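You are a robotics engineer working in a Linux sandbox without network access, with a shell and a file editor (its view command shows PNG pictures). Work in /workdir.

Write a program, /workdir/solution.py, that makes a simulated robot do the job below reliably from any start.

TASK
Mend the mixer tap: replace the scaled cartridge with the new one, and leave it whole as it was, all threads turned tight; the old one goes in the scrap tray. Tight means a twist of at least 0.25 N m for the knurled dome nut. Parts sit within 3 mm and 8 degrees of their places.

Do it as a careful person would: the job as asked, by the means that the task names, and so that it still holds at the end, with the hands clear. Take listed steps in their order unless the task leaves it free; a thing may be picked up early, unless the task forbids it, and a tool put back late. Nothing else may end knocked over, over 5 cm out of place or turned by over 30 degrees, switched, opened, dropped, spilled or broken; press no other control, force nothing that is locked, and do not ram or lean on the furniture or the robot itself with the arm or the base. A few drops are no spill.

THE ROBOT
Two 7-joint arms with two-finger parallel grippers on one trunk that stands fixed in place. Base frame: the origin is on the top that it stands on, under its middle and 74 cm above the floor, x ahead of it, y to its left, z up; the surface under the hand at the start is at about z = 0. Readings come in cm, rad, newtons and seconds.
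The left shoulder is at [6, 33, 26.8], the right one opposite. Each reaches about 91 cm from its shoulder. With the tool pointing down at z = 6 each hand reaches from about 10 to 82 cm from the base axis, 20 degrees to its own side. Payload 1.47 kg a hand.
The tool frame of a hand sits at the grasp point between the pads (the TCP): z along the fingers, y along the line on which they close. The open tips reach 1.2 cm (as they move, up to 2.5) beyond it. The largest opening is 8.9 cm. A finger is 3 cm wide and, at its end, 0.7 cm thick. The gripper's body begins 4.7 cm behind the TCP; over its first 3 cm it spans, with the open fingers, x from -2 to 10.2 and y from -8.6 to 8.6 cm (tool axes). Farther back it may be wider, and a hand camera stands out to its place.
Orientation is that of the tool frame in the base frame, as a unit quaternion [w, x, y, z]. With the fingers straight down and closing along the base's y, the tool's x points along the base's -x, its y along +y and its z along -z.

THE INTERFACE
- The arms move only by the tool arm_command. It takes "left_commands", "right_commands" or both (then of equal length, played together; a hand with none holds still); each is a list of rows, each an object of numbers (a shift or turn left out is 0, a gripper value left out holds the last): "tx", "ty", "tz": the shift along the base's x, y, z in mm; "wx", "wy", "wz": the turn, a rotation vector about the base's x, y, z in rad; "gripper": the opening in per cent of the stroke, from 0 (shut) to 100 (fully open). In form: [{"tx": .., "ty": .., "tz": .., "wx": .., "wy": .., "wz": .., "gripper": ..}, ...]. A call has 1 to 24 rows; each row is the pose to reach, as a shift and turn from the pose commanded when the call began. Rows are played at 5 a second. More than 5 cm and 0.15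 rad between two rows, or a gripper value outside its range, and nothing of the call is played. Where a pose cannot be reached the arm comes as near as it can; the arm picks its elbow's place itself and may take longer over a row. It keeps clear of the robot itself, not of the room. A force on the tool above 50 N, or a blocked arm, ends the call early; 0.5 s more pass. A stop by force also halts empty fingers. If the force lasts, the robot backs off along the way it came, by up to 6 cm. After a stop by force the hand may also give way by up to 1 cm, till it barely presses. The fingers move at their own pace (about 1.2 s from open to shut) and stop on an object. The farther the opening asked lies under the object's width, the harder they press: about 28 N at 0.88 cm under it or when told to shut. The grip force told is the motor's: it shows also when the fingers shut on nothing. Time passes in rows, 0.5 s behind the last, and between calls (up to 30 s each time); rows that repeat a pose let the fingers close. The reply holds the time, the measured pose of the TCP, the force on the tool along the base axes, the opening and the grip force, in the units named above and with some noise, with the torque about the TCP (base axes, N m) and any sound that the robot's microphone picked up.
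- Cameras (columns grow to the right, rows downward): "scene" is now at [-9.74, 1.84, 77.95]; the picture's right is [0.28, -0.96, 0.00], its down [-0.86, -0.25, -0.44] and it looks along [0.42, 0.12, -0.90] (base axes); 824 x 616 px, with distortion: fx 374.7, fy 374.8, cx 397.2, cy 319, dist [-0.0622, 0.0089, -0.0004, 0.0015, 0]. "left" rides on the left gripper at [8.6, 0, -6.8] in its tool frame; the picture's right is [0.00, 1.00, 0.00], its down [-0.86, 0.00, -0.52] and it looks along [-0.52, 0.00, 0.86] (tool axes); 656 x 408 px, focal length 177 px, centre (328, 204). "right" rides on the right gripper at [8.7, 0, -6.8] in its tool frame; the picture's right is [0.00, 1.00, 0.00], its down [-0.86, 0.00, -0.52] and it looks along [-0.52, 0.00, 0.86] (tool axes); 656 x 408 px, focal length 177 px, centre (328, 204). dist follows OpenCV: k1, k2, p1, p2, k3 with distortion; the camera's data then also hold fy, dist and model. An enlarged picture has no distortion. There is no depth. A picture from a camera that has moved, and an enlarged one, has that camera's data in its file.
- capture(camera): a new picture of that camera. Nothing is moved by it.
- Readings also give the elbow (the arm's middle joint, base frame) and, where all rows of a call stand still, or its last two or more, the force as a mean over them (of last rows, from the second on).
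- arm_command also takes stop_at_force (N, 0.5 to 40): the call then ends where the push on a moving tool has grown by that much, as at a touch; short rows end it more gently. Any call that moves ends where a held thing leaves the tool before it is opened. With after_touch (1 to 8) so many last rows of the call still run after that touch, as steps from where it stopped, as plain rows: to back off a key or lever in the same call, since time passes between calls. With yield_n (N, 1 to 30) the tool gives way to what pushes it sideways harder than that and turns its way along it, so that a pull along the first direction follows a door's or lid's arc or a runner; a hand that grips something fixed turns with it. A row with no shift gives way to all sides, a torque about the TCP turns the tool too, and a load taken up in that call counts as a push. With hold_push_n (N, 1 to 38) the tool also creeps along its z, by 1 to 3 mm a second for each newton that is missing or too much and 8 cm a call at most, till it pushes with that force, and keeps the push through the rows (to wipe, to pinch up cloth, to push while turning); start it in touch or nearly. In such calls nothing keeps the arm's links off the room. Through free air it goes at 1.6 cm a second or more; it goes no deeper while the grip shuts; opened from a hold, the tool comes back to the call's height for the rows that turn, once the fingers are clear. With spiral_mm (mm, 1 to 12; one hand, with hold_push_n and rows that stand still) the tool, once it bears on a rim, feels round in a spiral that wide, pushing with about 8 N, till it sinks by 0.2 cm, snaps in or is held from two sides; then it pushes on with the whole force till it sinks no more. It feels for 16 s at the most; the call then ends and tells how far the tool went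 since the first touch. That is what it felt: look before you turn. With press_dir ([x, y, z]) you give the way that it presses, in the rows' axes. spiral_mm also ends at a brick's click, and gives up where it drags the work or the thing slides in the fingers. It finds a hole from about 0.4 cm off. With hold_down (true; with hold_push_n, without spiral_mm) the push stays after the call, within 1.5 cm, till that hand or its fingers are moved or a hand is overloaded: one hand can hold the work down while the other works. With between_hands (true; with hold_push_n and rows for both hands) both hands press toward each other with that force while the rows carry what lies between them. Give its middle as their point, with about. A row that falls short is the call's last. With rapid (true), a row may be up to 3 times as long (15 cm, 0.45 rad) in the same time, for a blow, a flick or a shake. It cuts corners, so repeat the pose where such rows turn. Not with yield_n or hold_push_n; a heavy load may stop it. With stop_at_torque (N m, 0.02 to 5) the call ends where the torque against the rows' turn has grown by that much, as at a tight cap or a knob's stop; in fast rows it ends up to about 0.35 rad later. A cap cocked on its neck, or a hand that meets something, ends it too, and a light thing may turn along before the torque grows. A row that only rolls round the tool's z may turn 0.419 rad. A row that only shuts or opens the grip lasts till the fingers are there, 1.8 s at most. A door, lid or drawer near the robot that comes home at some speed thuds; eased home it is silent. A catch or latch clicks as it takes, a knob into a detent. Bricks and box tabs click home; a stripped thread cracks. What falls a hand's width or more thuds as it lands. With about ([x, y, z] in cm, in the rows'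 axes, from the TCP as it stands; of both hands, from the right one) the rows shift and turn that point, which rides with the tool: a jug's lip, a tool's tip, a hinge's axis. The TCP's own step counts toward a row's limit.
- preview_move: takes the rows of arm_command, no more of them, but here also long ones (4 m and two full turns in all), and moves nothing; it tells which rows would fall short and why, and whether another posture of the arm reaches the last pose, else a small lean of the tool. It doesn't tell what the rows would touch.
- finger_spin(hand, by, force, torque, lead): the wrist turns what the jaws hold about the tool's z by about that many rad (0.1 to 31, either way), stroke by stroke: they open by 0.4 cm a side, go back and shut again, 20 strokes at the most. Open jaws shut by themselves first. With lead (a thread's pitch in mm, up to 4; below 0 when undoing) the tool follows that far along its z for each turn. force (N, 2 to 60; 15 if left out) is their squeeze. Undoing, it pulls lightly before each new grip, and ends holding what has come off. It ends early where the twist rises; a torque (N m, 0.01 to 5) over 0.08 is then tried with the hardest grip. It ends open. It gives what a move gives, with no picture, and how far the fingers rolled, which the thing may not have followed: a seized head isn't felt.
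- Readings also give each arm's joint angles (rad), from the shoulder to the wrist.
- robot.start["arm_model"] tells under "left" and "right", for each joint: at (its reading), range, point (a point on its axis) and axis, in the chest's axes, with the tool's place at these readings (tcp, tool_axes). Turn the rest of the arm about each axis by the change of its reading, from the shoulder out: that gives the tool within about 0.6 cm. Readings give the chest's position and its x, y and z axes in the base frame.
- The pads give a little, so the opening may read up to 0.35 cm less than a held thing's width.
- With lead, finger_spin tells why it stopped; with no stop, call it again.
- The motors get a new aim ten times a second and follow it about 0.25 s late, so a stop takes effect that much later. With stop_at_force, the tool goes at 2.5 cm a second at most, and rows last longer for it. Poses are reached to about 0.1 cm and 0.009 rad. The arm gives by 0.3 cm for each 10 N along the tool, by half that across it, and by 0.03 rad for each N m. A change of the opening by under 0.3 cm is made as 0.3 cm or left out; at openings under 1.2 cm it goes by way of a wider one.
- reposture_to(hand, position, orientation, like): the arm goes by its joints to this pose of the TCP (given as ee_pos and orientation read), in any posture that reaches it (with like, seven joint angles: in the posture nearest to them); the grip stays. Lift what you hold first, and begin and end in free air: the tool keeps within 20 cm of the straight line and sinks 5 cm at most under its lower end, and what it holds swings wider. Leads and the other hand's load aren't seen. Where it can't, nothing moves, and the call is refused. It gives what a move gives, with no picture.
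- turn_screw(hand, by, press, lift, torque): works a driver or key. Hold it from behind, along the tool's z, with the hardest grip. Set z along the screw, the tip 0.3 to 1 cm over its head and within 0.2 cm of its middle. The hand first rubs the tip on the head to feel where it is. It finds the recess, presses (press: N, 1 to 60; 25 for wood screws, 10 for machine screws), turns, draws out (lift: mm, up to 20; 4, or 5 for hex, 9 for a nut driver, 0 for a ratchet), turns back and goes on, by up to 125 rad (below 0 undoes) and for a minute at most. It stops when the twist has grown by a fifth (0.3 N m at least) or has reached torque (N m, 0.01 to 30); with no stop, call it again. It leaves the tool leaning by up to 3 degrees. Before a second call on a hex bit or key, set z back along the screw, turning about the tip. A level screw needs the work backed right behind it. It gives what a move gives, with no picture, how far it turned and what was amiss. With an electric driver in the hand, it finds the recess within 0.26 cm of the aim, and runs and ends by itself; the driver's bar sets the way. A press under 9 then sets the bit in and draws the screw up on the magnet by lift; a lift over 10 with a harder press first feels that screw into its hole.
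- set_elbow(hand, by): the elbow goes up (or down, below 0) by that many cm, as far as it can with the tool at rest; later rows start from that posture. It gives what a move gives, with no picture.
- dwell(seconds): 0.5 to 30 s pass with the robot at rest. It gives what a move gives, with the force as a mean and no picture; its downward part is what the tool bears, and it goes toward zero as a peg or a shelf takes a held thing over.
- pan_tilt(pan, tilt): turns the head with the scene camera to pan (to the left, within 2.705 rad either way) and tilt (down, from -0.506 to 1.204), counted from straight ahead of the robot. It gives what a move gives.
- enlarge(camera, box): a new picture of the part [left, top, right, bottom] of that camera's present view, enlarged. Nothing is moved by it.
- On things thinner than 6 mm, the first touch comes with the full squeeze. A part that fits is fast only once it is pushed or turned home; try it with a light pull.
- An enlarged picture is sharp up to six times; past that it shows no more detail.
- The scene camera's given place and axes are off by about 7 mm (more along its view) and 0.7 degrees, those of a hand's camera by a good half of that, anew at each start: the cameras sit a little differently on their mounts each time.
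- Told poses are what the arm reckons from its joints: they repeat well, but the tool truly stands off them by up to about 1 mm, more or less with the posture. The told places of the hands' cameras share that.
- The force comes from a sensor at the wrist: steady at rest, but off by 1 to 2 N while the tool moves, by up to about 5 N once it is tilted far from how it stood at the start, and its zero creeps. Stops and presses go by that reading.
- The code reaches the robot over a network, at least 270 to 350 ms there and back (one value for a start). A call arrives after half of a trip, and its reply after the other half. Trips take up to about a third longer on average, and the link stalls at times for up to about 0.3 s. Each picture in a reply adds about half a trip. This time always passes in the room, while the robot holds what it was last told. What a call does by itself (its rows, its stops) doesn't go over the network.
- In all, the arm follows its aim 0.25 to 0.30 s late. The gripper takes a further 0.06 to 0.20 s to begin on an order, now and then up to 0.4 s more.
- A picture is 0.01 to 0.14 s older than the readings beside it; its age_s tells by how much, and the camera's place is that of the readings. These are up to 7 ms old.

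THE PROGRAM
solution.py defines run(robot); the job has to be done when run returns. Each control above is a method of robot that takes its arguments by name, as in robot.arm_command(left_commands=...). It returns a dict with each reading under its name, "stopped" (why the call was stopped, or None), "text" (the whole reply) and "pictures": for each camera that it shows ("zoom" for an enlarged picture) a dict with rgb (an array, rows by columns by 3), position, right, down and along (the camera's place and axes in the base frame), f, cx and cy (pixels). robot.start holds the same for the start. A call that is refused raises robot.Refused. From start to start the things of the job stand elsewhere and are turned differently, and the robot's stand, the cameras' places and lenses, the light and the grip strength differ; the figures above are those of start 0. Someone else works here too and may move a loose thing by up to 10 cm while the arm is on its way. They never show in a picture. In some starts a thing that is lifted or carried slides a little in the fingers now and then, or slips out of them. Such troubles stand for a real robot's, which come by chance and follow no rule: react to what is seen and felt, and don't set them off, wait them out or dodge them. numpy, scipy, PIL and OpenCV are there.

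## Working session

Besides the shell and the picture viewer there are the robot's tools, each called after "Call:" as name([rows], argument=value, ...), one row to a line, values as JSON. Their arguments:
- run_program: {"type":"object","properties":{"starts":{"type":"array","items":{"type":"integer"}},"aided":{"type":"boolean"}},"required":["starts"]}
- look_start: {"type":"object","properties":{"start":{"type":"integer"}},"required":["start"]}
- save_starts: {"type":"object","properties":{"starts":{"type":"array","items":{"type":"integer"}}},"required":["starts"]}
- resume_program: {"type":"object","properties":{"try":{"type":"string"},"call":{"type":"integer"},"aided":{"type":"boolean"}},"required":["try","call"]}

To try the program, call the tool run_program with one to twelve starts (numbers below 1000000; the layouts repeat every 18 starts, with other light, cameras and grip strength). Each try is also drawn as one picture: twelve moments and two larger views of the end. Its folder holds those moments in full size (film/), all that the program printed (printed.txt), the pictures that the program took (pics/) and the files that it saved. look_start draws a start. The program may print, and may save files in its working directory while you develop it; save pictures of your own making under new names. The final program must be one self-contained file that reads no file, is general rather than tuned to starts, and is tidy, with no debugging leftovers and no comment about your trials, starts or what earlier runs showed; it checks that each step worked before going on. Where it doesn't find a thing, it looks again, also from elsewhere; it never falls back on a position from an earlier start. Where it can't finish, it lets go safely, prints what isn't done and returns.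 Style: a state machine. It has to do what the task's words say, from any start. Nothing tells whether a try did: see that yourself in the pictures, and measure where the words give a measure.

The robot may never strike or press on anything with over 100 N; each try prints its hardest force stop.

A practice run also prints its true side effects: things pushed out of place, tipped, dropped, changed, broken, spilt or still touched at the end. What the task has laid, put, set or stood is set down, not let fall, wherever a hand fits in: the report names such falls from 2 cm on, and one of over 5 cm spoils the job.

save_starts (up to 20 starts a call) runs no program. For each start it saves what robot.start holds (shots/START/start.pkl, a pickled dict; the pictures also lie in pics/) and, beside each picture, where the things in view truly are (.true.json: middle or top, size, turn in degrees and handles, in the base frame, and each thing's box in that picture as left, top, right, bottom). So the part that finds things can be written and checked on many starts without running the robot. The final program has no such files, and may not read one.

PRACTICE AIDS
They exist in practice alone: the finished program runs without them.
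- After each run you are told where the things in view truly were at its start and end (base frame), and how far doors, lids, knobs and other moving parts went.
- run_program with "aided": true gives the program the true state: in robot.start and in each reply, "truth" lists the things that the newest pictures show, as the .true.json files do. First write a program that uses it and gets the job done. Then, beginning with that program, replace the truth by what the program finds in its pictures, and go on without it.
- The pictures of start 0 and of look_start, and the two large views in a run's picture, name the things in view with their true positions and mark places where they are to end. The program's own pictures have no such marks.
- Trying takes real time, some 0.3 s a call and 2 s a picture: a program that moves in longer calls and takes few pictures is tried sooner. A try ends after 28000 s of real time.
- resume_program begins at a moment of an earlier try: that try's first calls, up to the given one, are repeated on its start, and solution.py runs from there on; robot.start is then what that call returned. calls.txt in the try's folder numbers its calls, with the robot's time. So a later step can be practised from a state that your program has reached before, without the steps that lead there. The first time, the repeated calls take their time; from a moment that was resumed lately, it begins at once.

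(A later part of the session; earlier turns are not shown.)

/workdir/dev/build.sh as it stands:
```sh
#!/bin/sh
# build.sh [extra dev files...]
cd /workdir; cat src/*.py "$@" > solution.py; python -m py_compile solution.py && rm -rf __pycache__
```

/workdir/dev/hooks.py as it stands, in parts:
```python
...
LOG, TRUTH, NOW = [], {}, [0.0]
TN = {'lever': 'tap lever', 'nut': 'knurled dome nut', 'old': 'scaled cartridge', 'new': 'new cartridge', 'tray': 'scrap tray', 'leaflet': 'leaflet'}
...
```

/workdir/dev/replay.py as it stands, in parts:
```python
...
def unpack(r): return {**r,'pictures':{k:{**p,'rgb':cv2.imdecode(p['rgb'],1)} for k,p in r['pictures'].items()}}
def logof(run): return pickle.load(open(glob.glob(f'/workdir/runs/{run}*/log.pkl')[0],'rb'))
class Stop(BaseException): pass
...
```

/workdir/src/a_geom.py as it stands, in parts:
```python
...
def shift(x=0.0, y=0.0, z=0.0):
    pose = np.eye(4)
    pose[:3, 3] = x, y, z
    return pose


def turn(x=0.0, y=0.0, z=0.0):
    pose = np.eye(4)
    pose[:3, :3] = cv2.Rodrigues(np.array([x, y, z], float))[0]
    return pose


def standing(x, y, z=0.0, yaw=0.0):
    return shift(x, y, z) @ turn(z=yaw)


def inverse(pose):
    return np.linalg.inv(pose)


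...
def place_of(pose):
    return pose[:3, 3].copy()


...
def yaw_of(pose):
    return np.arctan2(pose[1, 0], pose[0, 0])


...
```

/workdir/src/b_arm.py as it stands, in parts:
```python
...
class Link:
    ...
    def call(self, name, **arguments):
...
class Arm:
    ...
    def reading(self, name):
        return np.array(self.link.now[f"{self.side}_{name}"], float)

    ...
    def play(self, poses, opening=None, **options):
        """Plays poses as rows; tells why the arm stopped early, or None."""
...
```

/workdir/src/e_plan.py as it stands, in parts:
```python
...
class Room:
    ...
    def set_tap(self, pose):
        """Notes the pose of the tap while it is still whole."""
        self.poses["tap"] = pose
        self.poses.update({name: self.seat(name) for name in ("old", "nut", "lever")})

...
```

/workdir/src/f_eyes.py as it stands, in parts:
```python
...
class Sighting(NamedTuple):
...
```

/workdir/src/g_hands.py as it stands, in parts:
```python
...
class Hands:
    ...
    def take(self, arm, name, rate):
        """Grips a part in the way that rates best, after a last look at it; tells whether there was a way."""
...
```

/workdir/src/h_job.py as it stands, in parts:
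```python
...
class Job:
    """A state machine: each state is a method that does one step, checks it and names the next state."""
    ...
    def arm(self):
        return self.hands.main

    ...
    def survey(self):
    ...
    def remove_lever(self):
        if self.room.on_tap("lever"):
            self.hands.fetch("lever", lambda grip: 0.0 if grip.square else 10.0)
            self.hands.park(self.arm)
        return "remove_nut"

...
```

Call:
run_program(starts=[0,1,15,16], aided=true)

```text
start 0: the program ran to its end; ended at 467 s after 150 calls; force stops 0; side effects: none; picture: runs/018_start0/film.png
truly, at the start (base frame, cm): new cartridge middle [13.0, 10.1, 3.3], turned 11.0 degrees; knurled dome nut middle [18.0, 25.0, 10.9], turned 0.0 degrees; tap lever middle [18.0, 21.5, 14.1], turned 0.0 degrees; scrap top [18.9, -10.4, 0.4], turned -65.0 degrees; leaflet middle [39.6, 37.4, 13.3], turned -75.0 degrees; scrap tray middle [18.9, -10.4, 1.5], turned -65.0 degrees
truly, at the end (base frame, cm): new cartridge middle [13.0, 10.1, 3.3], turned 11.0 degrees; knurled dome nut middle [18.0, 25.0, 11.2], turned -64.0 degrees; tap lever middle [31.9, 3.0, 1.7], turned -80.0 degrees; scaled cartridge middle [18.0, 25.0, 11.0], turned 0.0 degrees; scrap top [18.9, -10.4, 0.4], turned -65.0 degrees; leaflet middle [39.6, 37.4, 13.3], turned -75.0 degrees; scrap tray middle [18.9, -10.4, 1.5], turned -65.0 degrees
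nut right merit 0.90 at [18.1  25.04  9.82] yaw 15 tilt 0 | err [0.1  0.04 0.02] 0deg truetilt 0
Setback in undoing the dome nut: the dome nut is still on its thread.
[138 t416] == take_stock cpu 22
[138 t416] == remove_nut cpu 22
[143 t422]   examine nut right merit 0.85 at [18.14 25.03  9.85] yaw 14 tilt 0 | err [0.14 0.03 0.05] -0deg truetilt 0
[146 t428]  right took nut lean 0 roll -0.8 w 5.2 square True
[147 t462]     finger_spin right stopped: the arm has no room for the strokes [] p [18.03, 25.05, 12.45] F [-0.4, 1.2, 0.1] w 5.24
[150 t465]   examine nut right merit 0.86 at [18.12 25.05  9.87] yaw 74 tilt 0 | err [ 0.12  0.05 -0.03] -0deg truetilt 0
Setback in undoing the dome nut: the dome nut is still on its thread.
[150 t465] == withdraw cpu 23
Not done: undoing the dome nut; putting the scaled cartridge in the tray; fitting the new cartridge; setting the dome nut on; tightening the dome nut; setting the lever on; pressing the lever home; the last look
[151 t467] END cpu 23

start 1: the program ran to its end; ended at 842 s after 265 calls; force stops 0; side effects: none; picture: runs/018_start1/film.png
truly, at the start (base frame, cm): new cartridge middle [21.1, 26.3, 3.3], turned -143.0 degrees; knurled dome nut middle [33.9, 22.6, 10.9], turned -45.0 degrees; tap lever middle [31.5, 20.2, 14.1], turned -45.0 degrees; scrap top [20.8, 10.5, 0.4], turned -53.0 degrees; leaflet middle [52.7, 6.1, 13.3], turned -130.0 degrees; scrap tray middle [20.8, 10.5, 1.5], turned -53.0 degrees
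truly, at the end (base frame, cm): new cartridge middle [33.9, 22.6, 10.9], turned 135.0 degrees; knurled dome nut middle [33.9, 22.6, 10.9], turned -50.0 degrees; tap lever middle [31.6, 20.1, 14.1], turned -44.0 degrees; scaled cartridge middle [21.0, 10.5, 3.7], turned -176.0 degrees; scrap top [20.8, 10.5, 0.4], turned -53.0 degrees; scrap tray middle [20.8, 10.5, 1.5], turned -53.0 degrees; leaflet middle [52.7, 6.1, 13.3], turned -130.0 degrees
5 at [33.99 22.66 12.76] yaw -45 tilt 4 | err [0.01 0.01 0.54] 0deg truetilt 4 BAD
[236 t791] == latch_lever cpu 30
[242 t804]     arm_command left stopped: stopped in row 10 (left hand): the force on the tool changed by as much as was asked; the commanded pose now lies on the row's line, as far along as the tool got [] p [33.97, 22.55, 17.62] F [-0.3, 0.3, 1.3] w 0.0
[255 t823]     arm_command left stopped: None ['heard: snap'] p [33.96, 22.6, 17.49] F [-5.3, 0.1, 26.2] w 0.0
[256 t825]   pressed to [33.91 22.66 17.51]
[259 t828]   examine lever left merit 0.76 at [33.89 22.61 12.34] yaw -44 tilt 0 | err [-0.07  0.06 -0.06] -0deg truetilt 0
[259 t828] == inspect cpu 31
[264 t836]   examine old left merit 0.77 at [20.96 10.44  0.41] yaw -176 tilt 0 | err [-0.03 -0.06  0.01] 0deg truetilt 0
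[265 t836]   examine tray left merit 0.93 at [20.79 10.77 -0.67] yaw 127 tilt 0 | err [-0.01  0.28 -0.73] -0deg truetilt 0 BAD
[265 t836] == withdraw cpu 32
The tap is mended.
[266 t842] END cpu 32

start 15: the program ran to its end; ended at 658 s after 249 calls; force stops 0; side effects: none; picture: runs/018_start15/film.png
truly, at the start (base frame, cm): new cartridge middle [13.2, 18.5, 3.3], turned -140.0 degrees; knurled dome nut middle [26.9, 22.6, 10.9], turned -45.0 degrees; tap lever middle [24.4, 20.2, 14.1], turned -45.0 degrees; scrap top [14.4, -8.0, 0.4], turned -151.0 degrees; leaflet middle [48.8, 11.6, 13.3], turned -126.0 degrees
truly, at the end (base frame, cm): new cartridge middle [26.9, 22.7, 10.9], turned -45.0 degrees; knurled dome nut middle [26.9, 22.6, 10.9], turned 135.0 degrees; tap lever middle [24.5, 20.3, 14.1], turned -46.0 degrees; scaled cartridge middle [14.6, -8.1, 3.7], turned 11.0 degrees; scrap top [14.4, -8.0, 0.4], turned -151.0 degrees; scrap tray middle [14.4, -8.0, 1.5], turned -151.0 degrees; leaflet middle [48.8, 11.6, 13.3], turned -126.0 degrees
0.71 at [26.94 22.66 12.66] yaw -46 tilt 0 | err [ 0.21 -0.02  0.26] 1deg truetilt 1
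[216 t603] == latch_lever cpu 26
[222 t616]     arm_command right stopped: stopped in row 10 (right hand): the force on the tool changed by as much as was asked; the commanded pose now lies on the row's line, as far along as the tool got [] p [26.91, 22.72, 17.6] F [-0.4, 0.2, 0.5] w 0.0
[239 t640]     arm_command right stopped: None ['heard: snap'] p [26.88, 22.67, 17.47] F [-1.9, -3.3, 23.7] w 0.0
[240 t642]   pressed to [26.87 22.66 17.49]
[243 t645]   examine lever right merit 0.84 at [27.01 22.76 12.42] yaw -46 tilt 1 | err [0.05 0.08 0.  ] -0deg truetilt 0
[243 t645] == inspect cpu 27
[248 t652]   examine old right merit 0.76 at [14.72 -7.91  0.42] yaw 10 tilt 0 | err [0.11 0.17 0.02] -1deg truetilt 0
[249 t652]   examine tray right merit 0.84 at [14.74 -7.64  0.01] yaw 29 tilt 0 | err [ 0.35  0.36 -0.04] 0deg truetilt 0 BAD
[249 t652] == withdraw cpu 28
The tap is mended.
[250 t658] END cpu 28

start 16: the program ran to its end; ended at 1136 s after 306 calls; force stops 0; side effects: none; picture: runs/018_start16/film.png
truly, at the start (base frame, cm): new cartridge middle [3.1, 14.3, 3.3], turned 132.0 degrees; knurled dome nut middle [26.9, 15.6, 10.9], turned -45.0 degrees; tap lever middle [24.4, 13.1, 14.1], turned -45.0 degrees; scrap top [12.5, -4.6, 0.4], turned -130.0 degrees; leaflet middle [52.8, 0.1, 13.3], turned -150.0 degrees; scrap tray middle [12.5, -4.6, 1.5], turned -130.0 degrees
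truly, at the end (base frame, cm): knurled dome nut middle [26.9, 15.6, 10.9], turned 90.0 degrees; tap lever middle [24.4, 13.1, 14.1], turned -46.0 degrees; scaled cartridge middle [12.7, -4.9, 3.7], turned 17.0 degrees; scrap top [12.5, -4.6, 0.4], turned -130.0 degrees; scrap tray middle [12.5, -4.6, 1.5], turned -130.0 degrees; leaflet middle [52.8, 0.1, 13.3], turned -150.0 degrees
92 15.5  12.63] yaw -45 tilt 1 | err [ 0.1  -0.04  0.2 ] 0deg truetilt 1
[277 t1087] == latch_lever cpu 30
[283 t1099]     arm_command right stopped: stopped in row 10 (right hand): the force on the tool changed by as much as was asked; the commanded pose now lies on the row's line, as far along as the tool got [] p [26.88, 15.53, 17.5] F [-0.6, 0.0, 1.1] w 0.0
[296 t1118]     arm_command right stopped: None ['heard: snap'] p [26.87, 15.47, 17.37] F [-1.5, -3.1, 20.6] w 0.0
[297 t1120]   pressed to [26.85 15.4  17.37]
[300 t1123]   examine lever right merit 0.77 at [26.88 15.47 12.43] yaw -46 tilt 0 | err [ 0.04 -0.01  0.03] 0deg truetilt 0
[300 t1123] == inspect cpu 30
[305 t1130]   examine old right merit 0.73 at [12.59 -4.92  0.44] yaw 15 tilt 0 | err [-0.11 -0.03  0.03] -2deg truetilt 0
[306 t1130]   examine tray right merit 0.71 at [12.39 -4.57  0.01] yaw 50 tilt 0 | err [-0.12  0.02 -0.05] -0deg truetilt 0
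[306 t1130] == withdraw cpu 31
The tap is mended.
[307 t1136] END cpu 31
```

```bash
cd /workdir; cat > dev/pr.sh <<'E'
#!/bin/sh
# pr.sh RUNDIR [grep pattern]
grep -v '^$' /workdir/runs/$1/printed.txt | sed -e 's/stopped in row \([0-9]*\) ([a-z]* hand): /row \1: /' -e 's/the force on the tool changed by as much as was asked.*tool got/TOUCH/' -e 's/; the commanded pose is now the measured one//' -e 's/arm_command //' -e 's/ \[\] / /' | grep -E "${2:-.}" | cut -c1-200
E
chmod +x dev/pr.sh; dev/pr.sh 018_start0 'calib|==|spin|Setb|took|preview' | head -40; echo; dev/pr.sh 018_start1 'calib|Setb|took|preview|lowered|load|sank|spin|BAD'; echo;  dev/pr.sh 018_start15 'calib|Setb|took|preview|lowered|load|sank|spin|BAD'; echo;  dev/pr.sh 018_start16 'calib|Setb|took|preview|lowered|load|sank|spin|BAD|seek'
```

```text
[1 t0] == survey cpu 1
[8 t0] == measure_tap cpu 13
[39 t62]   calibrated right 8 tap [18.13 25.04 -0.  ] -0.4 [18.0, 25.0, 10.9] 0.0 [ 0.24 -0.08  0.64] [ 0.12 -0.74  0.08]
[44 t70] == remove_lever cpu 19
[45 t70]    preview: right hand would fall short: row 20, 21, 22 (row 20: the arm would meet the other arm; short by 1.1 cm and 0.0 rad; another posture of the arm reaches the last pose)
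[52 t84]  right took lever lean 0 roll 0.5 w 3.76 square True
[67 t104] == remove_nut cpu 20
[74 t117]  right took nut lean 0 roll -0.8 w 5.28 square True
[75 t151]     finger_spin right stopped: the arm has no room for the strokes p [18.04, 25.02, 12.25] F [-0.5, 0.2, 0.2] w 5.28
Setback in undoing the dome nut: the dome nut is still on its thread.
[78 t154] == take_stock cpu 20
[78 t154] == remove_nut cpu 20
[86 t166]  right took nut lean 0 roll -0.8 w 5.28 square True
[87 t200]     finger_spin right stopped: the arm has no room for the strokes p [18.05, 24.95, 12.3] F [-0.3, 0.2, 0.2] w 5.28
Setback in undoing the dome nut: the dome nut is still on its thread.
[90 t203] == take_stock cpu 21
[90 t203] == remove_nut cpu 21
[98 t216]  right took nut lean 0 roll -0.8 w 5.28 square True
[99 t250]     finger_spin right stopped: the arm has no room for the strokes p [18.05, 25.08, 12.26] F [-0.9, 0.3, -0.7] w 5.28
Setback in undoing the dome nut: the dome nut is still on its thread.
[102 t253] == take_stock cpu 21
[102 t253] == remove_nut cpu 21
[110 t266]  right took nut lean 0 roll -0.8 w 5.28 square True
[111 t299]     finger_spin right stopped: the arm has no room for the strokes p [18.06, 24.94, 12.31] F [0.0, 0.2, 0.3] w 5.28
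Setback in undoing the dome nut: the dome nut is still on its thread.
[114 t302] == take_stock cpu 21
[114 t302] == remove_nut cpu 21
[122 t314]  right took nut lean 0 roll -0.8 w 5.28 square True
[123 t348]     finger_spin right stopped: the arm has no room for the strokes p [18.04, 24.98, 12.3] F [0.7, 0.4, 0.1] w 5.28
Setback in undoing the dome nut: the dome nut is still on its thread.
[126 t351] == take_stock cpu 22
[126 t351] == remove_nut cpu 22
[134 t364]  right took nut lean 0 roll -0.8 w 5.28 square True
[135 t413]     finger_spin right stopped: the arm has no room for the strokes p [18.06, 24.98, 12.51] F [0.2, 1.9, -0.4] w 5.28
Setback in undoing the dome nut: the dome nut is still on its thread.
[138 t416] == take_stock cpu 22
[138 t416] == remove_nut cpu 22
[146 t428]  right took nut lean 0 roll -0.8 w 5.2 square True
[147 t462]     finger_spin right stopped: the arm has no room for the strokes p [18.03, 25.05, 12.45] F [-0.4, 1.2, 0.1] w 5.24
Setback in undoing the dome nut: the dome nut is still on its thread.

[5 t0]   examine new scene merit 0.77 at [21.61 26.15  0.15] yaw 38 tilt 1 | err [ 0.55 -0.12  0.12] 1deg truetilt 0 BAD
[36 t63]   calibrated left 8 tap [33.92 22.58  0.01] -44.8 [33.9, 22.6, 10.9] -45.0 [-0.09  0.13  0.29] [ 0.45 -0.22  0.16]
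[46 t86]  left took lever lean 0 roll 1.1 w 3.8 square True
[54 t96]   load lever seen True at [49.43 35.16  7.43] yaw -87 tilt 0 | err [ 0.03  0.   -0.07] -0deg truetilt 0
[57 t102]   lowered lever to [49.4  35.17  0.  ] left -0.08
[67 t118]  left took nut lean 0 roll 0.1 w 5.28 square True
[68 t186]     finger_spin left stopped: None p [33.92, 22.63, 12.52] F [0.4, 0.4, 0.2] w 6.64
[69 t251]     finger_spin left stopped: None p [33.92, 22.64, 12.79] F [0.2, 0.3, 0.0] w 6.6
[70 t322]     finger_spin left stopped: None p [33.94, 22.62, 13.66] F [0.2, 0.4, -0.1] w 6.68
[71 t377]     finger_spin left stopped: the grip shut on nothing p [34.12, 22.53, 15.36] F [0.2, -0.1, 0.1] w 1.28
Setback in undoing the dome nut: the dome nut is still on its thread.
[81 t394]  left took nut lean 0 roll 0.1 w 5.28 square True
[82 t446]     finger_spin left stopped: it has come off its thread and is still held p [33.95, 22.61, 13.33] F [0.0, 0.0, -1.3] w 5.28
[90 t457]   load nut seen True at [34.   45.04  7.41] yaw 128 tilt 0 | err [ 0.1   0.04 -0.  ] -0deg truetilt 1
[93 t463]   lowered nut to [34. 45.  0.] left 0.03
[103 t481]  left took old lean 0 roll 1.1 w 1.0 square True
[110 t493]   examine tray left merit 0.76 at [21.04 10.55 -0.37] yaw 127 tilt 0 | err [ 0.24  0.05 -0.39] -0deg truetilt 0 BAD
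[111 t493]   load old seen True at [21.03 10.55  7.63] yaw -176 tilt 0 | err [ 0.03  0.04 -0.18] -0deg truetilt 1
[114 t499]   lowered old to [21.   10.58  0.3 ] left -0.15
[122 t512]   examine new left merit 0.03 at [26.23 27.19  1.73] yaw 134 tilt 90 | err [-3.71 -6.17  0.  ] 89deg truetilt 0 BAD
[134 t530]  left took new lean 15 roll 0.7 w 1.0 square False
[141 t537]   load new seen True at [45.8  46.95  7.16] yaw 19 tilt 3 | err [-0.04  0.01 -0.03] 0deg truetilt 0
[144 t543]   lowered new to [46. 47.  0.] left 0.06
[156 t562]  left took new lean 0 roll 1.5 w 1.0 square True
[162 t570]   load new seen True at [33.95 22.6  12.18] yaw -45 tilt 0 | err [ 0.04  0.   -0.03] 0deg truetilt 0
[165 t576]   lowered new to [33.92 22.58  7.71] left 1.79
[191 t617]  left took nut lean 1 roll -0.1 w 5.28 square True
[197 t626]   load nut seen True at [33.93 22.56 15.62] yaw 105 tilt 0 | err [0.03 0.06 0.02] -0deg truetilt 1
[200 t633]   lowered nut to [33.92 22.58  9.61] left 0.58
[209 t645]  left took nut lean 0 roll 0.1 w 5.28 square True
[210 t713]     finger_spin left stopped: None p [33.89, 22.66, 12.33] F [-0.3, 0.3, 0.3] w 6.6
[211 t751]     finger_spin left stopped: the twist at the wrist rose to the torque asked for p [34.05, 22.65, 12.3] F [-0.2, 0.1, 0.5] w 6.68
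[224 t774]  left took lever lean 0 roll 0.0 w 3.8 square True
[230 t782]   load lever seen True at [33.88 22.54 15.65] yaw -46 tilt 0 | err [ 0.05  0.06 -0.05] -1deg truetilt 0
[233 t788]   lowered lever to [33.92 22.58 12.41] left 0.10
[236 t791]   examine lever left merit 0.75 at [33.99 22.66 12.76] yaw -45 tilt 4 | err [0.01 0.01 0.54] 0deg truetilt 4 BAD
[265 t836]   examine tray left merit 0.93 at [20.79 10.77 -0.67] yaw 127 tilt 0 | err [-0.01  0.28 -0.73] -0deg truetilt 0 BAD

[5 t0]   examine new right merit 0.75 at [13.99 18.45  0.01] yaw 41 tilt 0 | err [ 0.77 -0.05  0.01] 1deg truetilt 0 BAD
[12 t25]    preview: right hand would fall short: row 14, 15, 16, 17, 18, 19, 20, 21 (row 14: the arm is stretched; short by 0.4 cm and 0.052 rad; another posture of the arm reaches the last 
[13 t25]    preview: right hand would fall short: row 15, 16, 17, 18, 19, 20, 21 (row 15: the arm is stretched; short by 0.9 cm and 0.105 rad; another posture of the arm reaches the last pose
[14 t25]    preview: right hand would fall short: row 15, 16, 17, 18, 19, 20, 21 (row 15: the arm is stretched; short by 1.0 cm and 0.122 rad; another posture of the arm reaches the last pose
[15 t25]    preview: right hand would fall short: row 16, 17, 18, 19, 20 (row 16: the arm is stretched; short by 0.8 cm and 0.105 rad; another posture of the arm reaches the last pose)
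[40 t62]   calibrated right 8 tap [26.92 22.68 -0.  ] -44.9 [26.9, 22.6, 10.9] -45.0 [-0.07 -0.16 -0.26] [ 0.56 -0.18  0.18]
[52 t84]  right took lever lean 0 roll -0.4 w 3.79 square True
[62 t98]   load lever seen True at [23.12  5.49  7.49] yaw 118 tilt 1 | err [-0.08  0.02 -0.03] 0deg truetilt 0
[65 t104]   lowered lever to [23.01  5.38  0.  ] left -0.02
[75 t121]  right took nut lean 0 roll 0.1 w 5.28 square True
[76 t190]     finger_spin right stopped: None p [26.87, 22.65, 12.67] F [-0.3, 0.3, 0.0] w 6.65
[77 t254]     finger_spin right stopped: None p [26.92, 22.62, 13.04] F [-0.1, 0.5, -0.1] w 6.6
[78 t272]     finger_spin right stopped: it has come off its thread and is still held p [26.87, 22.65, 13.57] F [-0.2, 0.4, -1.5] w 5.28
[88 t292]   load nut seen True at [ 32.   -17.04   7.21] yaw -118 tilt 0 | err [-0.   -0.04  0.  ] 0deg truetilt 0
[91 t298]   lowered nut to [ 32. -17.   0.] left 0.02
[103 t318]  right took old lean 0 roll -0.4 w 1.0 square True
[109 t328]   examine tray right merit 0.90 at [14.67 -8.27 -0.47] yaw 29 tilt 0 | err [ 0.27 -0.28 -0.5 ] 0deg truetilt 0 BAD
[113 t331]   examine tray right merit 0.89 at [14.45 -8.37 -0.56] yaw 29 tilt 0 | err [ 0.04 -0.37 -0.59] 0deg truetilt 0 BAD
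[114 t331]   load old seen True at [14.65 -8.24  7.39] yaw 11 tilt 0 | err [ 0.05 -0.03 -0.01] -0deg truetilt 3
[117 t337]   lowered old to [14.67 -8.28 -0.07] left 0.53
[133 t360]  right took new lean 0 roll -2.3 w 1.0 square True
[139 t368]   load new seen True at [26.95 22.7  12.24] yaw 135 tilt 0 | err [0.05 0.1  0.14] -0deg truetilt 1
[142 t373]   lowered new to [26.92 22.68  7.7 ] left 2.00
[171 t419]  right took nut lean 0 roll -0.6 w 5.24 square True
[178 t431]   load nut seen True at [26.96 22.68 15.78] yaw -45 tilt 0 | err [0.06 0.08 0.07] -0deg truetilt 0
[181 t438]   lowered nut to [26.92 22.68  9.6 ] left 0.69
[190 t450]  right took nut lean 0 roll 0.4 w 5.28 square True
[191 t517]     finger_spin right stopped: None p [26.85, 22.58, 12.45] F [-0.3, 0.2, -0.3] w 6.6
[192 t565]     finger_spin right stopped: the twist at the wrist rose to the torque asked for p [26.83, 22.59, 12.33] F [-0.4, 0.3, -0.2] w 6.6
[203 t583]  right took lever lean 0 roll 2.0 w 3.79 square True
[210 t595]   load lever seen True at [26.91 22.68 15.79] yaw -48 tilt 0 | err [ 0.19 -0.01  0.08] 1deg truetilt 0
[213 t600]   lowered lever to [26.92 22.68 12.4 ] left 0.23
[249 t652]   examine tray right merit 0.84 at [14.74 -7.64  0.01] yaw 29 tilt 0 | err [ 0.35  0.36 -0.04] 0deg truetilt 0 BAD

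[2 t0]   seek leaflet merit 0.81
[3 t0]   seek whole merit 0.80
[4 t0]   examine tray scene merit 0.89 at [11.73 -3.46  0.07] yaw 50 tilt 0 | err [-0.77  1.14  0.06] 0deg truetilt 0 BAD
[4 t0]   seek tray merit 0.89
[5 t0]   examine new scene merit 0.71 at [ 2.29 15.36  0.02] yaw 133 tilt 1 | err [-0.78  1.04  0.  ] 1deg truetilt 0 BAD
[5 t0]   seek new merit 0.71
[39 t62]   calibrated right 8 tap [26.84 15.48 -0.  ] -45.1 [26.9, 15.6, 10.9] -45.0 [ 0.38  0.27 -0.83] [ 0.18 -0.95 -0.06]
[50 t84]  right took lever lean 0 roll -0.4 w 3.79 square True
[58 t93]   load lever seen True at [41.09 10.28  7.57] yaw -67 tilt 0 | err [ 0.07 -0.06  0.06] 0deg truetilt 0
[61 t99]   lowered lever to [41.14 10.31  0.  ] left 0.06
[71 t114]  right took nut lean 0 roll -0.1 w 5.28 square True
[72 t182]     finger_spin right stopped: None p [26.84, 15.57, 12.42] F [-0.2, 0.3, 0.0] w 6.65
[73 t254]     finger_spin right stopped: None p [26.8, 15.52, 12.73] F [0.0, 0.7, 0.1] w 6.65
[74 t291]     finger_spin right stopped: it turns too hard, or the strokes slip, at about 0.64 N m p [26.79, 15.52, 12.84] F [-0.2, 0.3, -0.1] w 6.6
Setback in undoing the dome nut: the dome nut is still on its thread.
[85 t307]  right took nut lean 0 roll -0.4 w 5.28 square True
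[86 t371]     finger_spin right stopped: None p [26.8, 15.5, 13.11] F [-0.1, 0.8, 0.3] w 6.72
[87 t396]     finger_spin right stopped: it has come off its thread and is still held p [26.82, 15.55, 13.75] F [-0.3, 0.6, -1.4] w 5.28
[96 t412]   load nut seen True at [12.07 15.    7.13] yaw -22 tilt 0 | err [-0.03 -0.1   0.02] 0deg truetilt 0
[99 t418]   lowered nut to [12. 15.  0.] left 0.07
[108 t434]  right took old lean 0 roll -0.4 w 1.0 square True
[114 t443]   examine tray right merit 0.71 at [12.67 -5.03 -0.45] yaw 49 tilt 0 | err [ 0.17 -0.44 -0.49] -1deg truetilt 0 BAD
[118 t448]   examine tray right merit 0.83 at [12.55 -5.07 -0.45] yaw 50 tilt 0 | err [ 0.05 -0.48 -0.49] -0deg truetilt 0 BAD
[119 t448]   load old seen True at [12.65 -5.01  7.43] yaw 17 tilt 0 | err [-0.05 -0.12  0.03] -0deg truetilt 0
[122 t453]   lowered old to [12.67 -5.03 -0.05] left 0.43
[137 t473]  right took new lean 0 roll -0.9 w 1.0 square True
[143 t481]   load new seen True at [26.83 15.49 12.19] yaw 135 tilt 0 | err [ 0.03 -0.01 -0.01] 0deg truetilt 0
[146 t486]   lowered new to [26.84 15.48  7.7 ] left 1.98
[176 t532]  right took nut lean 0 roll 1.2 w 5.28 square True
[182 t541]   load nut seen True at [26.89 15.47 15.72] yaw -105 tilt 0 | err [-0.01 -0.03  0.12] -0deg truetilt 0
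[185 t548]   lowered nut to [26.84 15.48  9.6 ] left 0.74
[195 t562]  right took nut lean 0 roll -0.4 w 5.28 square True
[196 t629]     finger_spin right stopped: None p [26.85, 15.52, 12.43] F [-0.2, 0.0, 0.2] w 6.65
[197 t676]     finger_spin right stopped: the twist at the wrist rose to the torque asked for p [26.85, 15.56, 12.29] F [-0.2, 0.3, 0.3] w 6.72
[208 t692]  right took nut lean 0 roll -0.1 w 5.28 square True
[209 t754]     finger_spin right stopped: None p [26.79, 15.52, 12.73] F [-0.3, 0.0, 0.6] w 6.65
[210 t816]     finger_spin right stopped: None p [26.85, 15.56, 13.09] F [-0.3, -0.1, 0.1] w 6.55
[211 t876]     finger_spin right stopped: it has come off its thread and is still held p [26.91, 15.52, 13.83] F [-0.2, -0.1, -0.9] w 5.24
[220 t891]   load nut seen True at [12.04 13.03  7.07] yaw 83 tilt 0 | err [ 0.03 -0.07  0.06] 0deg truetilt 1
[223 t896]   lowered nut to [12. 13.  0.] left 0.09
[233 t910]  right took nut lean 0 roll 0.9 w 5.28 square True
[239 t918]   load nut seen True at [26.88 15.47 15.64] yaw 15 tilt 0 | err [-0.01 -0.03  0.13] 0deg truetilt 0
[242 t925]   lowered nut to [26.84 15.48  9.6 ] left 0.72
[252 t939]  right took nut lean 0 roll -0.4 w 5.28 square True
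[253 t1006]     finger_spin right stopped: None p [26.84, 15.57, 12.48] F [-0.3, 0.1, 0.5] w 6.6
[254 t1055]     finger_spin right stopped: the twist at the wrist rose to the torque asked for p [26.82, 15.52, 12.36] F [-0.3, 0.1, 0.4] w 6.65
[265 t1071]  right took lever lean 0 roll -0.5 w 3.79 square True
[271 t1078]   load lever seen True at [26.87 15.51 15.77] yaw -46 tilt 0 | err [0.03 0.03 0.07] 0deg truetilt 0
[274 t1084]   lowered lever to [26.84 15.48 12.4 ] left 0.19
```

```bash
cd /workdir/dev; python - <<'E'
from replay import *
import re
for run in ('016_start5','018_start0','018_start1','018_start15','018_start16'):
    L=logof(run); print(run)
    for i,(n,a,r) in enumerate(L):
        if n=='finger_spin':
            side=a['hand']; print('  ',i,a['by'],re.findall(r'fingers rolled: \S+|strokes: \d+',r['text']),r[side+'_grasp_force'],r[side+'_ee_pos'][2],r[side+'_joint angles'][2::4],(r['stopped'] or '')[:30])
    print('  grip',sorted({r[s+'_grasp_force'] for n,a,r in L if n=='arm_command' for s in('left','right')})[-3:])
E
./pr.sh 018_start16 'examine nut'
cat > x8.py <<'E'
def main(robot):
    j=Job(robot); j.survey(); room=j.room; arm=j.hands.main=room.arms[0]; H=j.hands
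    room.set_tap(standing(23.0,-15.03)); j.eyes.examine=lambda n,c,g:Sighting(.9,g); j.eyes.measure_load=lambda a:True
    j.remove_lever(); H.take(arm,'nut',lambda g:0 if g.square else None)
    def show(tag): print(tag,f"{NOW[0]:.1f} aim {yaw_of(inverse(base)@arm.aim):.3f} is {yaw_of(inverse(base)@arm.pose):.3f}",arm.reading('moment'),arm.force,arm.reading('grasp_force'),place_of(arm.pose))
    base=arm.aim.copy()
    def at(a): return shift(z=a*.15/2/np.pi)@base@turn(z=-a)
    show('rest')
    for a in [*np.arange(.02,.21,.02),.3,.4,.5,.6,.8,1.0,1.3,1.6]:
        arm.play([at(a)]*3); show('undo')
    for a in [1.3,1.0,.8,.6,.5,.4,.3,.25,.2,.15,.1,.05,0,-.05,-.1,-.15,-.2,-.3,-.4,-.5,-.6,-.8]:
        arm.play([at(a)]*3); show('tight')
    j.link.call('capture',camera='right'); print(TRUTH.get(TN['nut']))
    arm.play([at(a) for a in np.arange(-.6,1.7,.2)]); show('undone')
    st=arm.play([at(a) for a in np.arange(1.2,-2.1,-.4)],stop_at_torque=0.15); show('fast'); print(st)
    arm.play([arm.aim]*3); show('rest')
    j.link.call('capture',camera='right'); print(TRUTH.get(TN['nut']))
E
./build.sh dev/hooks.py dev/x8.py
```

```text
016_start5
   68 -31 ['fingers rolled: -16.232', 'strokes: 6'] 0.1 12.4 [-0.827, -3.068] 
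   69 -31 ['fingers rolled: -10.821', 'strokes: 6'] 0.0 12.67 [-0.489, -1.552] 
   70 -31 ['fingers rolled: -4.922', 'strokes: 6'] 27.1 13.27 [-0.852, -3.005] it has come off its thread and
   172 31 ['fingers rolled: 19.373', 'strokes: 7'] 0.0 12.48 [0.913, 3.063] 
   173 31 ['fingers rolled: 5.184', 'strokes: 4'] 0.1 12.34 [0.649, 1.81] the twist at the wrist rose to
  grip [28.2, 28.4, 28.5]
018_start0
   74 -31 ['fingers rolled: -1.518', 'strokes: 6'] 27.6 12.25 [0.307, -0.169] the arm has no room for the st
   86 -31 ['fingers rolled: -1.553', 'strokes: 6'] 27.7 12.3 [0.293, -0.145] the arm has no room for the st
   98 -31 ['fingers rolled: -1.553', 'strokes: 6'] 27.3 12.26 [0.309, -0.143] the arm has no room for the st
   110 -31 ['fingers rolled: -1.536', 'strokes: 6'] 27.5 12.31 [0.295, -0.161] the arm has no room for the st
   122 -31 ['fingers rolled: -1.518', 'strokes: 6'] 28.1 12.3 [0.3, -0.159] the arm has no room for the st
   134 -31 ['fingers rolled: -2.269', 'strokes: 7'] 27.3 12.51 [0.326, -0.274] the arm has no room for the st
   146 -31 ['fingers rolled: -1.536', 'strokes: 6'] 27.9 12.45 [0.284, -0.15] the arm has no room for the st
  grip [27.8, 28.1, 28.3]
018_start1
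   75 -31 ['fingers rolled: -15.708', 'strokes: 6'] 0.0 12.67 [0.843, -2.906] 
   76 -31 ['fingers rolled: -12.566', 'strokes: 5'] 0.1 13.04 [0.916, -2.875] 
   77 -31 ['fingers rolled: -3.142', 'strokes: 2'] 27.5 13.57 [0.929, -2.875] it has come off its thread and
   190 31 ['fingers rolled: 19.199', 'strokes: 7'] 0.0 12.45 [-0.171, 3.058] 
   191 31 ['fingers rolled: 6.859', 'strokes: 5'] 0.0 12.33 [0.478, -0.218] the twist at the wrist rose to
  grip [28.3, 28.4, 28.5]
018_start15
   75 -31 ['fingers rolled: -15.708', 'strokes: 6'] 0.0 12.67 [0.843, -2.906] 
   76 -31 ['fingers rolled: -12.566', 'strokes: 5'] 0.1 13.04 [0.916, -2.875] 
   77 -31 ['fingers rolled: -3.142', 'strokes: 2'] 27.5 13.57 [0.929, -2.875] it has come off its thread and
   190 31 ['fingers rolled: 19.199', 'strokes: 7'] 0.0 12.45 [-0.171, 3.058] 
   191 31 ['fingers rolled: 6.859', 'strokes: 5'] 0.0 12.33 [0.478, -0.218] the twist at the wrist rose to
  grip [28.3, 28.4, 28.5]
018_start16
   71 -31 ['fingers rolled: -15.533', 'strokes: 6'] 0.0 12.42 [0.812, -2.56] 
   72 -31 ['fingers rolled: -11.38', 'strokes: 6'] 0.1 12.73 [0.531, -0.431] 
   73 -31 ['fingers rolled: -2.845', 'strokes: 5'] 0.1 12.84 [0.564, -0.553] it turns too hard, or the stro
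   85 -31 ['fingers rolled: -6.091', 'strokes: 7'] 0.1 13.11 [0.234, 0.691] 
   86 -31 ['fingers rolled: -7.156', 'strokes: 3'] 27.3 13.75 [0.991, -3.054] it has come off its thread and
   195 31 ['fingers rolled: 18.151', 'strokes: 7'] 0.1 12.43 [0.033, 2.838] 
   196 31 ['fingers rolled: 7.016', 'strokes: 5'] 0.1 12.29 [0.55, -0.365] the twist at the wrist rose to
   208 -31 ['fingers rolled: -12.409', 'strokes: 6'] 0.0 12.73 [0.77, -2.609] 
   209 -31 ['fingers rolled: -13.09', 'strokes: 5'] 0.0 13.09 [1.007, -3.053] 
   210 -31 ['fingers rolled: -10.472', 'strokes: 6'] 27.5 13.83 [1.108, -3.018] it has come off its thread and
   252 31 ['fingers rolled: 18.151', 'strokes: 7'] 0.0 12.48 [0.03, 2.838] 
   253 31 ['fingers rolled: 7.138', 'strokes: 5'] 0.0 12.36 [0.531, -0.267] the twist at the wrist rose to
  grip [28.3, 28.4, 28.5]
[77 t294]   examine nut right merit 0.81 at [26.85 15.5  10.23] yaw -0 tilt 0 | err [-0.05 -0.1   0.03] 0deg truetilt 0
[82 t301]   examine nut right merit 0.76 at [26.85 15.49 10.22] yaw -0 tilt 0 | err [-0.05 -0.11  0.02] 0deg truetilt 0
[102 t421]   examine nut right merit 0.95 at [12.06 15.03  0.14] yaw -15 tilt 0 | err [ 0.07 -0.07  0.13] 0deg truetilt 0
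[173 t526]   examine nut right merit 0.93 at [12.01 15.06  0.1 ] yaw -15 tilt 0 | err [ 0.01 -0.04  0.09] 0deg truetilt 0
[188 t551]   examine nut right merit 0.83 at [26.86 15.49 10.22] yaw -105 tilt 0 | err [-0.04 -0.11  0.02] -0deg truetilt 0
[200 t679]   examine nut right merit 0.88 at [26.85 15.61  9.8 ] yaw -0 tilt 0 | err [-0.04  0.01  0.18] 0deg truetilt 0
[205 t686]   examine nut right merit 0.90 at [26.93 15.57  9.78] yaw -0 tilt 0 | err [ 0.03 -0.04  0.16] -0deg truetilt 0
[226 t900]   examine nut right merit 0.94 at [11.96 13.02  0.11] yaw 90 tilt 0 | err [-0.04 -0.08  0.1 ] 0deg truetilt 0
[230 t903]   examine nut right merit 0.95 at [11.95 13.03  0.12] yaw 90 tilt 0 | err [-0.05 -0.07  0.11] 0deg truetilt 0
[245 t928]   examine nut right merit 0.78 at [26.85 15.49 10.23] yaw 15 tilt 0 | err [-0.05 -0.11  0.03] 0deg truetilt 0
[257 t1058]   examine nut right merit 0.77 at [26.86 15.49  9.66] yaw -0 tilt 0 | err [-0.04 -0.11  0.06] 0deg truetilt 0
```

Call:
run_program(starts=[5], aided=true)

```text
start 5: the program ran to its end; ended at 34 s after 14 calls; force stops 0; side effects: mx lever is still touched; picture: runs/019_start5/film.png
truly, at the start (base frame, cm): new cartridge middle [29.5, -32.1, 3.3], turned -7.0 degrees; knurled dome nut middle [23.0, -15.0, 10.9], turned 0.0 degrees; tap lever middle [23.0, -18.5, 14.1], turned 0.0 degrees; scrap top [17.2, -47.9, 0.4], turned -92.0 degrees; leaflet middle [50.8, -11.6, 13.3], turned -102.0 degrees; scrap tray middle [17.2, -47.9, 1.5], turned -92.0 degrees
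truly, at the end (base frame, cm): new cartridge middle [29.5, -32.1, 3.3], turned -7.0 degrees; knurled dome nut middle [23.0, -15.0, 10.9], turned 0.0 degrees; tap lever middle [23.0, -18.4, 17.4], turned 0.0 degrees; scaled cartridge middle [23.0, -15.0, 11.0], turned 0.0 degrees; scrap top [17.2, -47.9, 0.4], turned -92.0 degrees; leaflet middle [50.8, -11.6, 13.3], turned -102.0 degrees; scrap tray middle [17.2, -47.9, 1.5], turned -92.0 degrees
0] == remove_lever cpu 9
[13 t31]  right took lever lean 0 roll 0.8 w 3.81 square True
[14 t33]     arm_command right stopped: None ['heard: pop'] p [23.03, -15.01, 17.45] F [0.3, -0.2, -1.7] w 3.81
Traceback (most recent call last):
  File "solution.py", line 1877, in run
    try: main(robot)
         ~~~~^^^^^^^
  File "solution.py", line 1885, in main
    j.remove_lever(); H.take(arm,'nut',lambda g:0 if g.square else None)
    ~~~~~~~~~~~~~~^^
  File "solution.py", line 1848, in new
    r = old(s, *a, **k)
  File "solution.py", line 1697, in remove_lever
    self.hands.park(self.arm)
    ~~~~~~~~~~~~~~~^^^^^^^^^^
  File "solution.py", line 1508, in park
    placed = self.bring_over(arm, (each for _, each in self.room.placings(arm, name, grip, pose, spots, 2.5)), 7.5)
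  File "solution.py", line 1476, in bring_over
    raise Setback(f"there is no way to bring the {NAMES[arm.held]} to its place")
<run_path>.Setback: there is no way to bring the lever to its place

[15 t34] END cpu 11
```

```bash
cd /workdir; dev/pr.sh 019_start5 | tail -62
```

```text
[1 t0] == survey cpu 1
[2 t0]   examine leaflet scene merit 0.89 at [ 50.43 -12.17  -0.19] yaw -102 tilt 1 | err [-0.52 -0.6  -0.38] -0deg truetilt 0
[2 t0]   seek leaflet merit 0.89
[3 t0]   examine whole left merit 0.77 at [ 23.12 -15.12  -0.11] yaw 0 tilt 0
[3 t0]   seek whole merit 0.77
[4 t0]   examine tray right merit 0.98 at [ 17.27 -47.57  -0.05] yaw 88 tilt 0 | err [ 0.07  0.33 -0.05] 0deg truetilt 0 BAD
[4 t0]   seek tray merit 0.98
[5 t0]   examine new left merit 0.76 at [ 29.66 -31.93   0.03] yaw 173 tilt 0 | err [0.16 0.16 0.02] -0deg truetilt 0
[5 t0]   seek new merit 0.76
[5 t0] == remove_lever cpu 9
[13 t31]  right took lever lean 0 roll 0.8 w 3.81 square True
[14 t33]     right stopped: None ['heard: pop'] p [23.03, -15.01, 17.45] F [0.3, -0.2, -1.7] w 3.81
Traceback (most recent call last):
  File "solution.py", line 1877, in run
    try: main(robot)
         ~~~~^^^^^^^
  File "solution.py", line 1885, in main
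    j.remove_lever(); H.take(arm,'nut',lambda g:0 if g.square else None)
    ~~~~~~~~~~~~~~^^
  File "solution.py", line 1848, in new
    r = old(s, *a, **k)
  File "solution.py", line 1697, in remove_lever
    self.hands.park(self.arm)
    ~~~~~~~~~~~~~~~^^^^^^^^^^
  File "solution.py", line 1508, in park
    placed = self.bring_over(arm, (each for _, each in self.room.placings(arm, name, grip, pose, spots, 2.5)), 7.5)
  File "solution.py", line 1476, in bring_over
    raise Setback(f"there is no way to bring the {NAMES[arm.held]} to its place")
<run_path>.Setback: there is no way to bring the lever to its place
[15 t34] END cpu 11
```

```bash
cd /workdir/dev; sed -i "s#glob.glob(f'/workdir/runs/{run}\*/log.pkl')\[0\]#sorted(glob.glob(f'/workdir/runs/{run}*/log.pkl'))[0]#" replay.py; sed -i 's/    j.remove_lever(); H.take/    H.retire(room.arms[1],[place_of(room.poses["tap"])]); j.remove_lever(); H.take/' x8.py; ./build.sh dev/hooks.py dev/x8.py
```

```text
(no output)
```

Call:
run_program(starts=[5], aided=true)

```text
start 5: the program ran to its end; ended at 143 s after 81 calls; force stops 0; side effects: mx nut is still touched; picture: runs/020_start5/film.png
truly, at the start (base frame, cm): new cartridge middle [29.5, -32.1, 3.3], turned -7.0 degrees; knurled dome nut middle [23.0, -15.0, 10.9], turned 0.0 degrees; tap lever middle [23.0, -18.5, 14.1], turned 0.0 degrees; scrap top [17.2, -47.9, 0.4], turned -92.0 degrees; leaflet middle [50.8, -11.6, 13.3], turned -102.0 degrees; scrap tray middle [17.2, -47.9, 1.5], turned -92.0 degrees
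truly, at the end (base frame, cm): new cartridge middle [29.5, -32.1, 3.3], turned -7.0 degrees; knurled dome nut middle [23.0, -15.0, 10.9], turned -12.0 degrees; tap lever middle [22.0, 3.0, 1.7], turned -24.0 degrees; scaled cartridge middle [23.0, -15.0, 10.9], turned 0.0 degrees; scrap top [17.2, -47.9, 0.4], turned -92.0 degrees; leaflet middle [50.8, -11.6, 13.3], turned -102.0 degrees; scrap tray middle [17.2, -47.9, 1.5], turned -92.0 degrees
ht 136.1 aim 0.800 is 0.783 [ 0.01 -0.02  0.48] [-0.4 -0.6  0.4] 27.7 [ 22.97 -15.    12.26]
{'name': 'knurled dome nut', 'centre': [23.0, -15.0, 10.9], 'size': [5.2, 5.2, 2.6], 'yaw': -15.0, 'tilt': 0, 'foot_top_z': [9.6, 12.2]}
undone 139.9 aim -1.600 is -1.596 [ 0.12  0.   -0.34] [ 2.3 -0.7  0.1] 27.4 [ 23.   -15.    12.27]
[80 t141]     arm_command right stopped: stopped in row 2 (right hand): the torque grew by the amount asked; the commanded pose is now the measured one [] p [23.02, -15.02, 12.24] F [-0.1, -0.7, 0.1] w 5.29
fast 141.0 aim -1.581 is -1.581 [ 0.14 -0.03 -0.43] [-0.1 -0.7  0.1] 27.4 [ 23.02 -15.02  12.24]
stopped in row 2 (right hand): the torque grew by the amount asked; the commanded pose is now the measured one
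rest 142.5 aim -1.581 is -1.587 [ 0.29 -0.24 -0.19] [ 0.6 -0.7  0.1] 27.6 [ 23.02 -15.02  12.25]
{'name': 'knurled dome nut', 'centre': [23.0, -15.0, 10.9], 'size': [5.2, 5.2, 2.6], 'yaw': -12.0, 'tilt': 0, 'foot_top_z': [9.6, 12.2]}
[82 t142] END cpu 12
```

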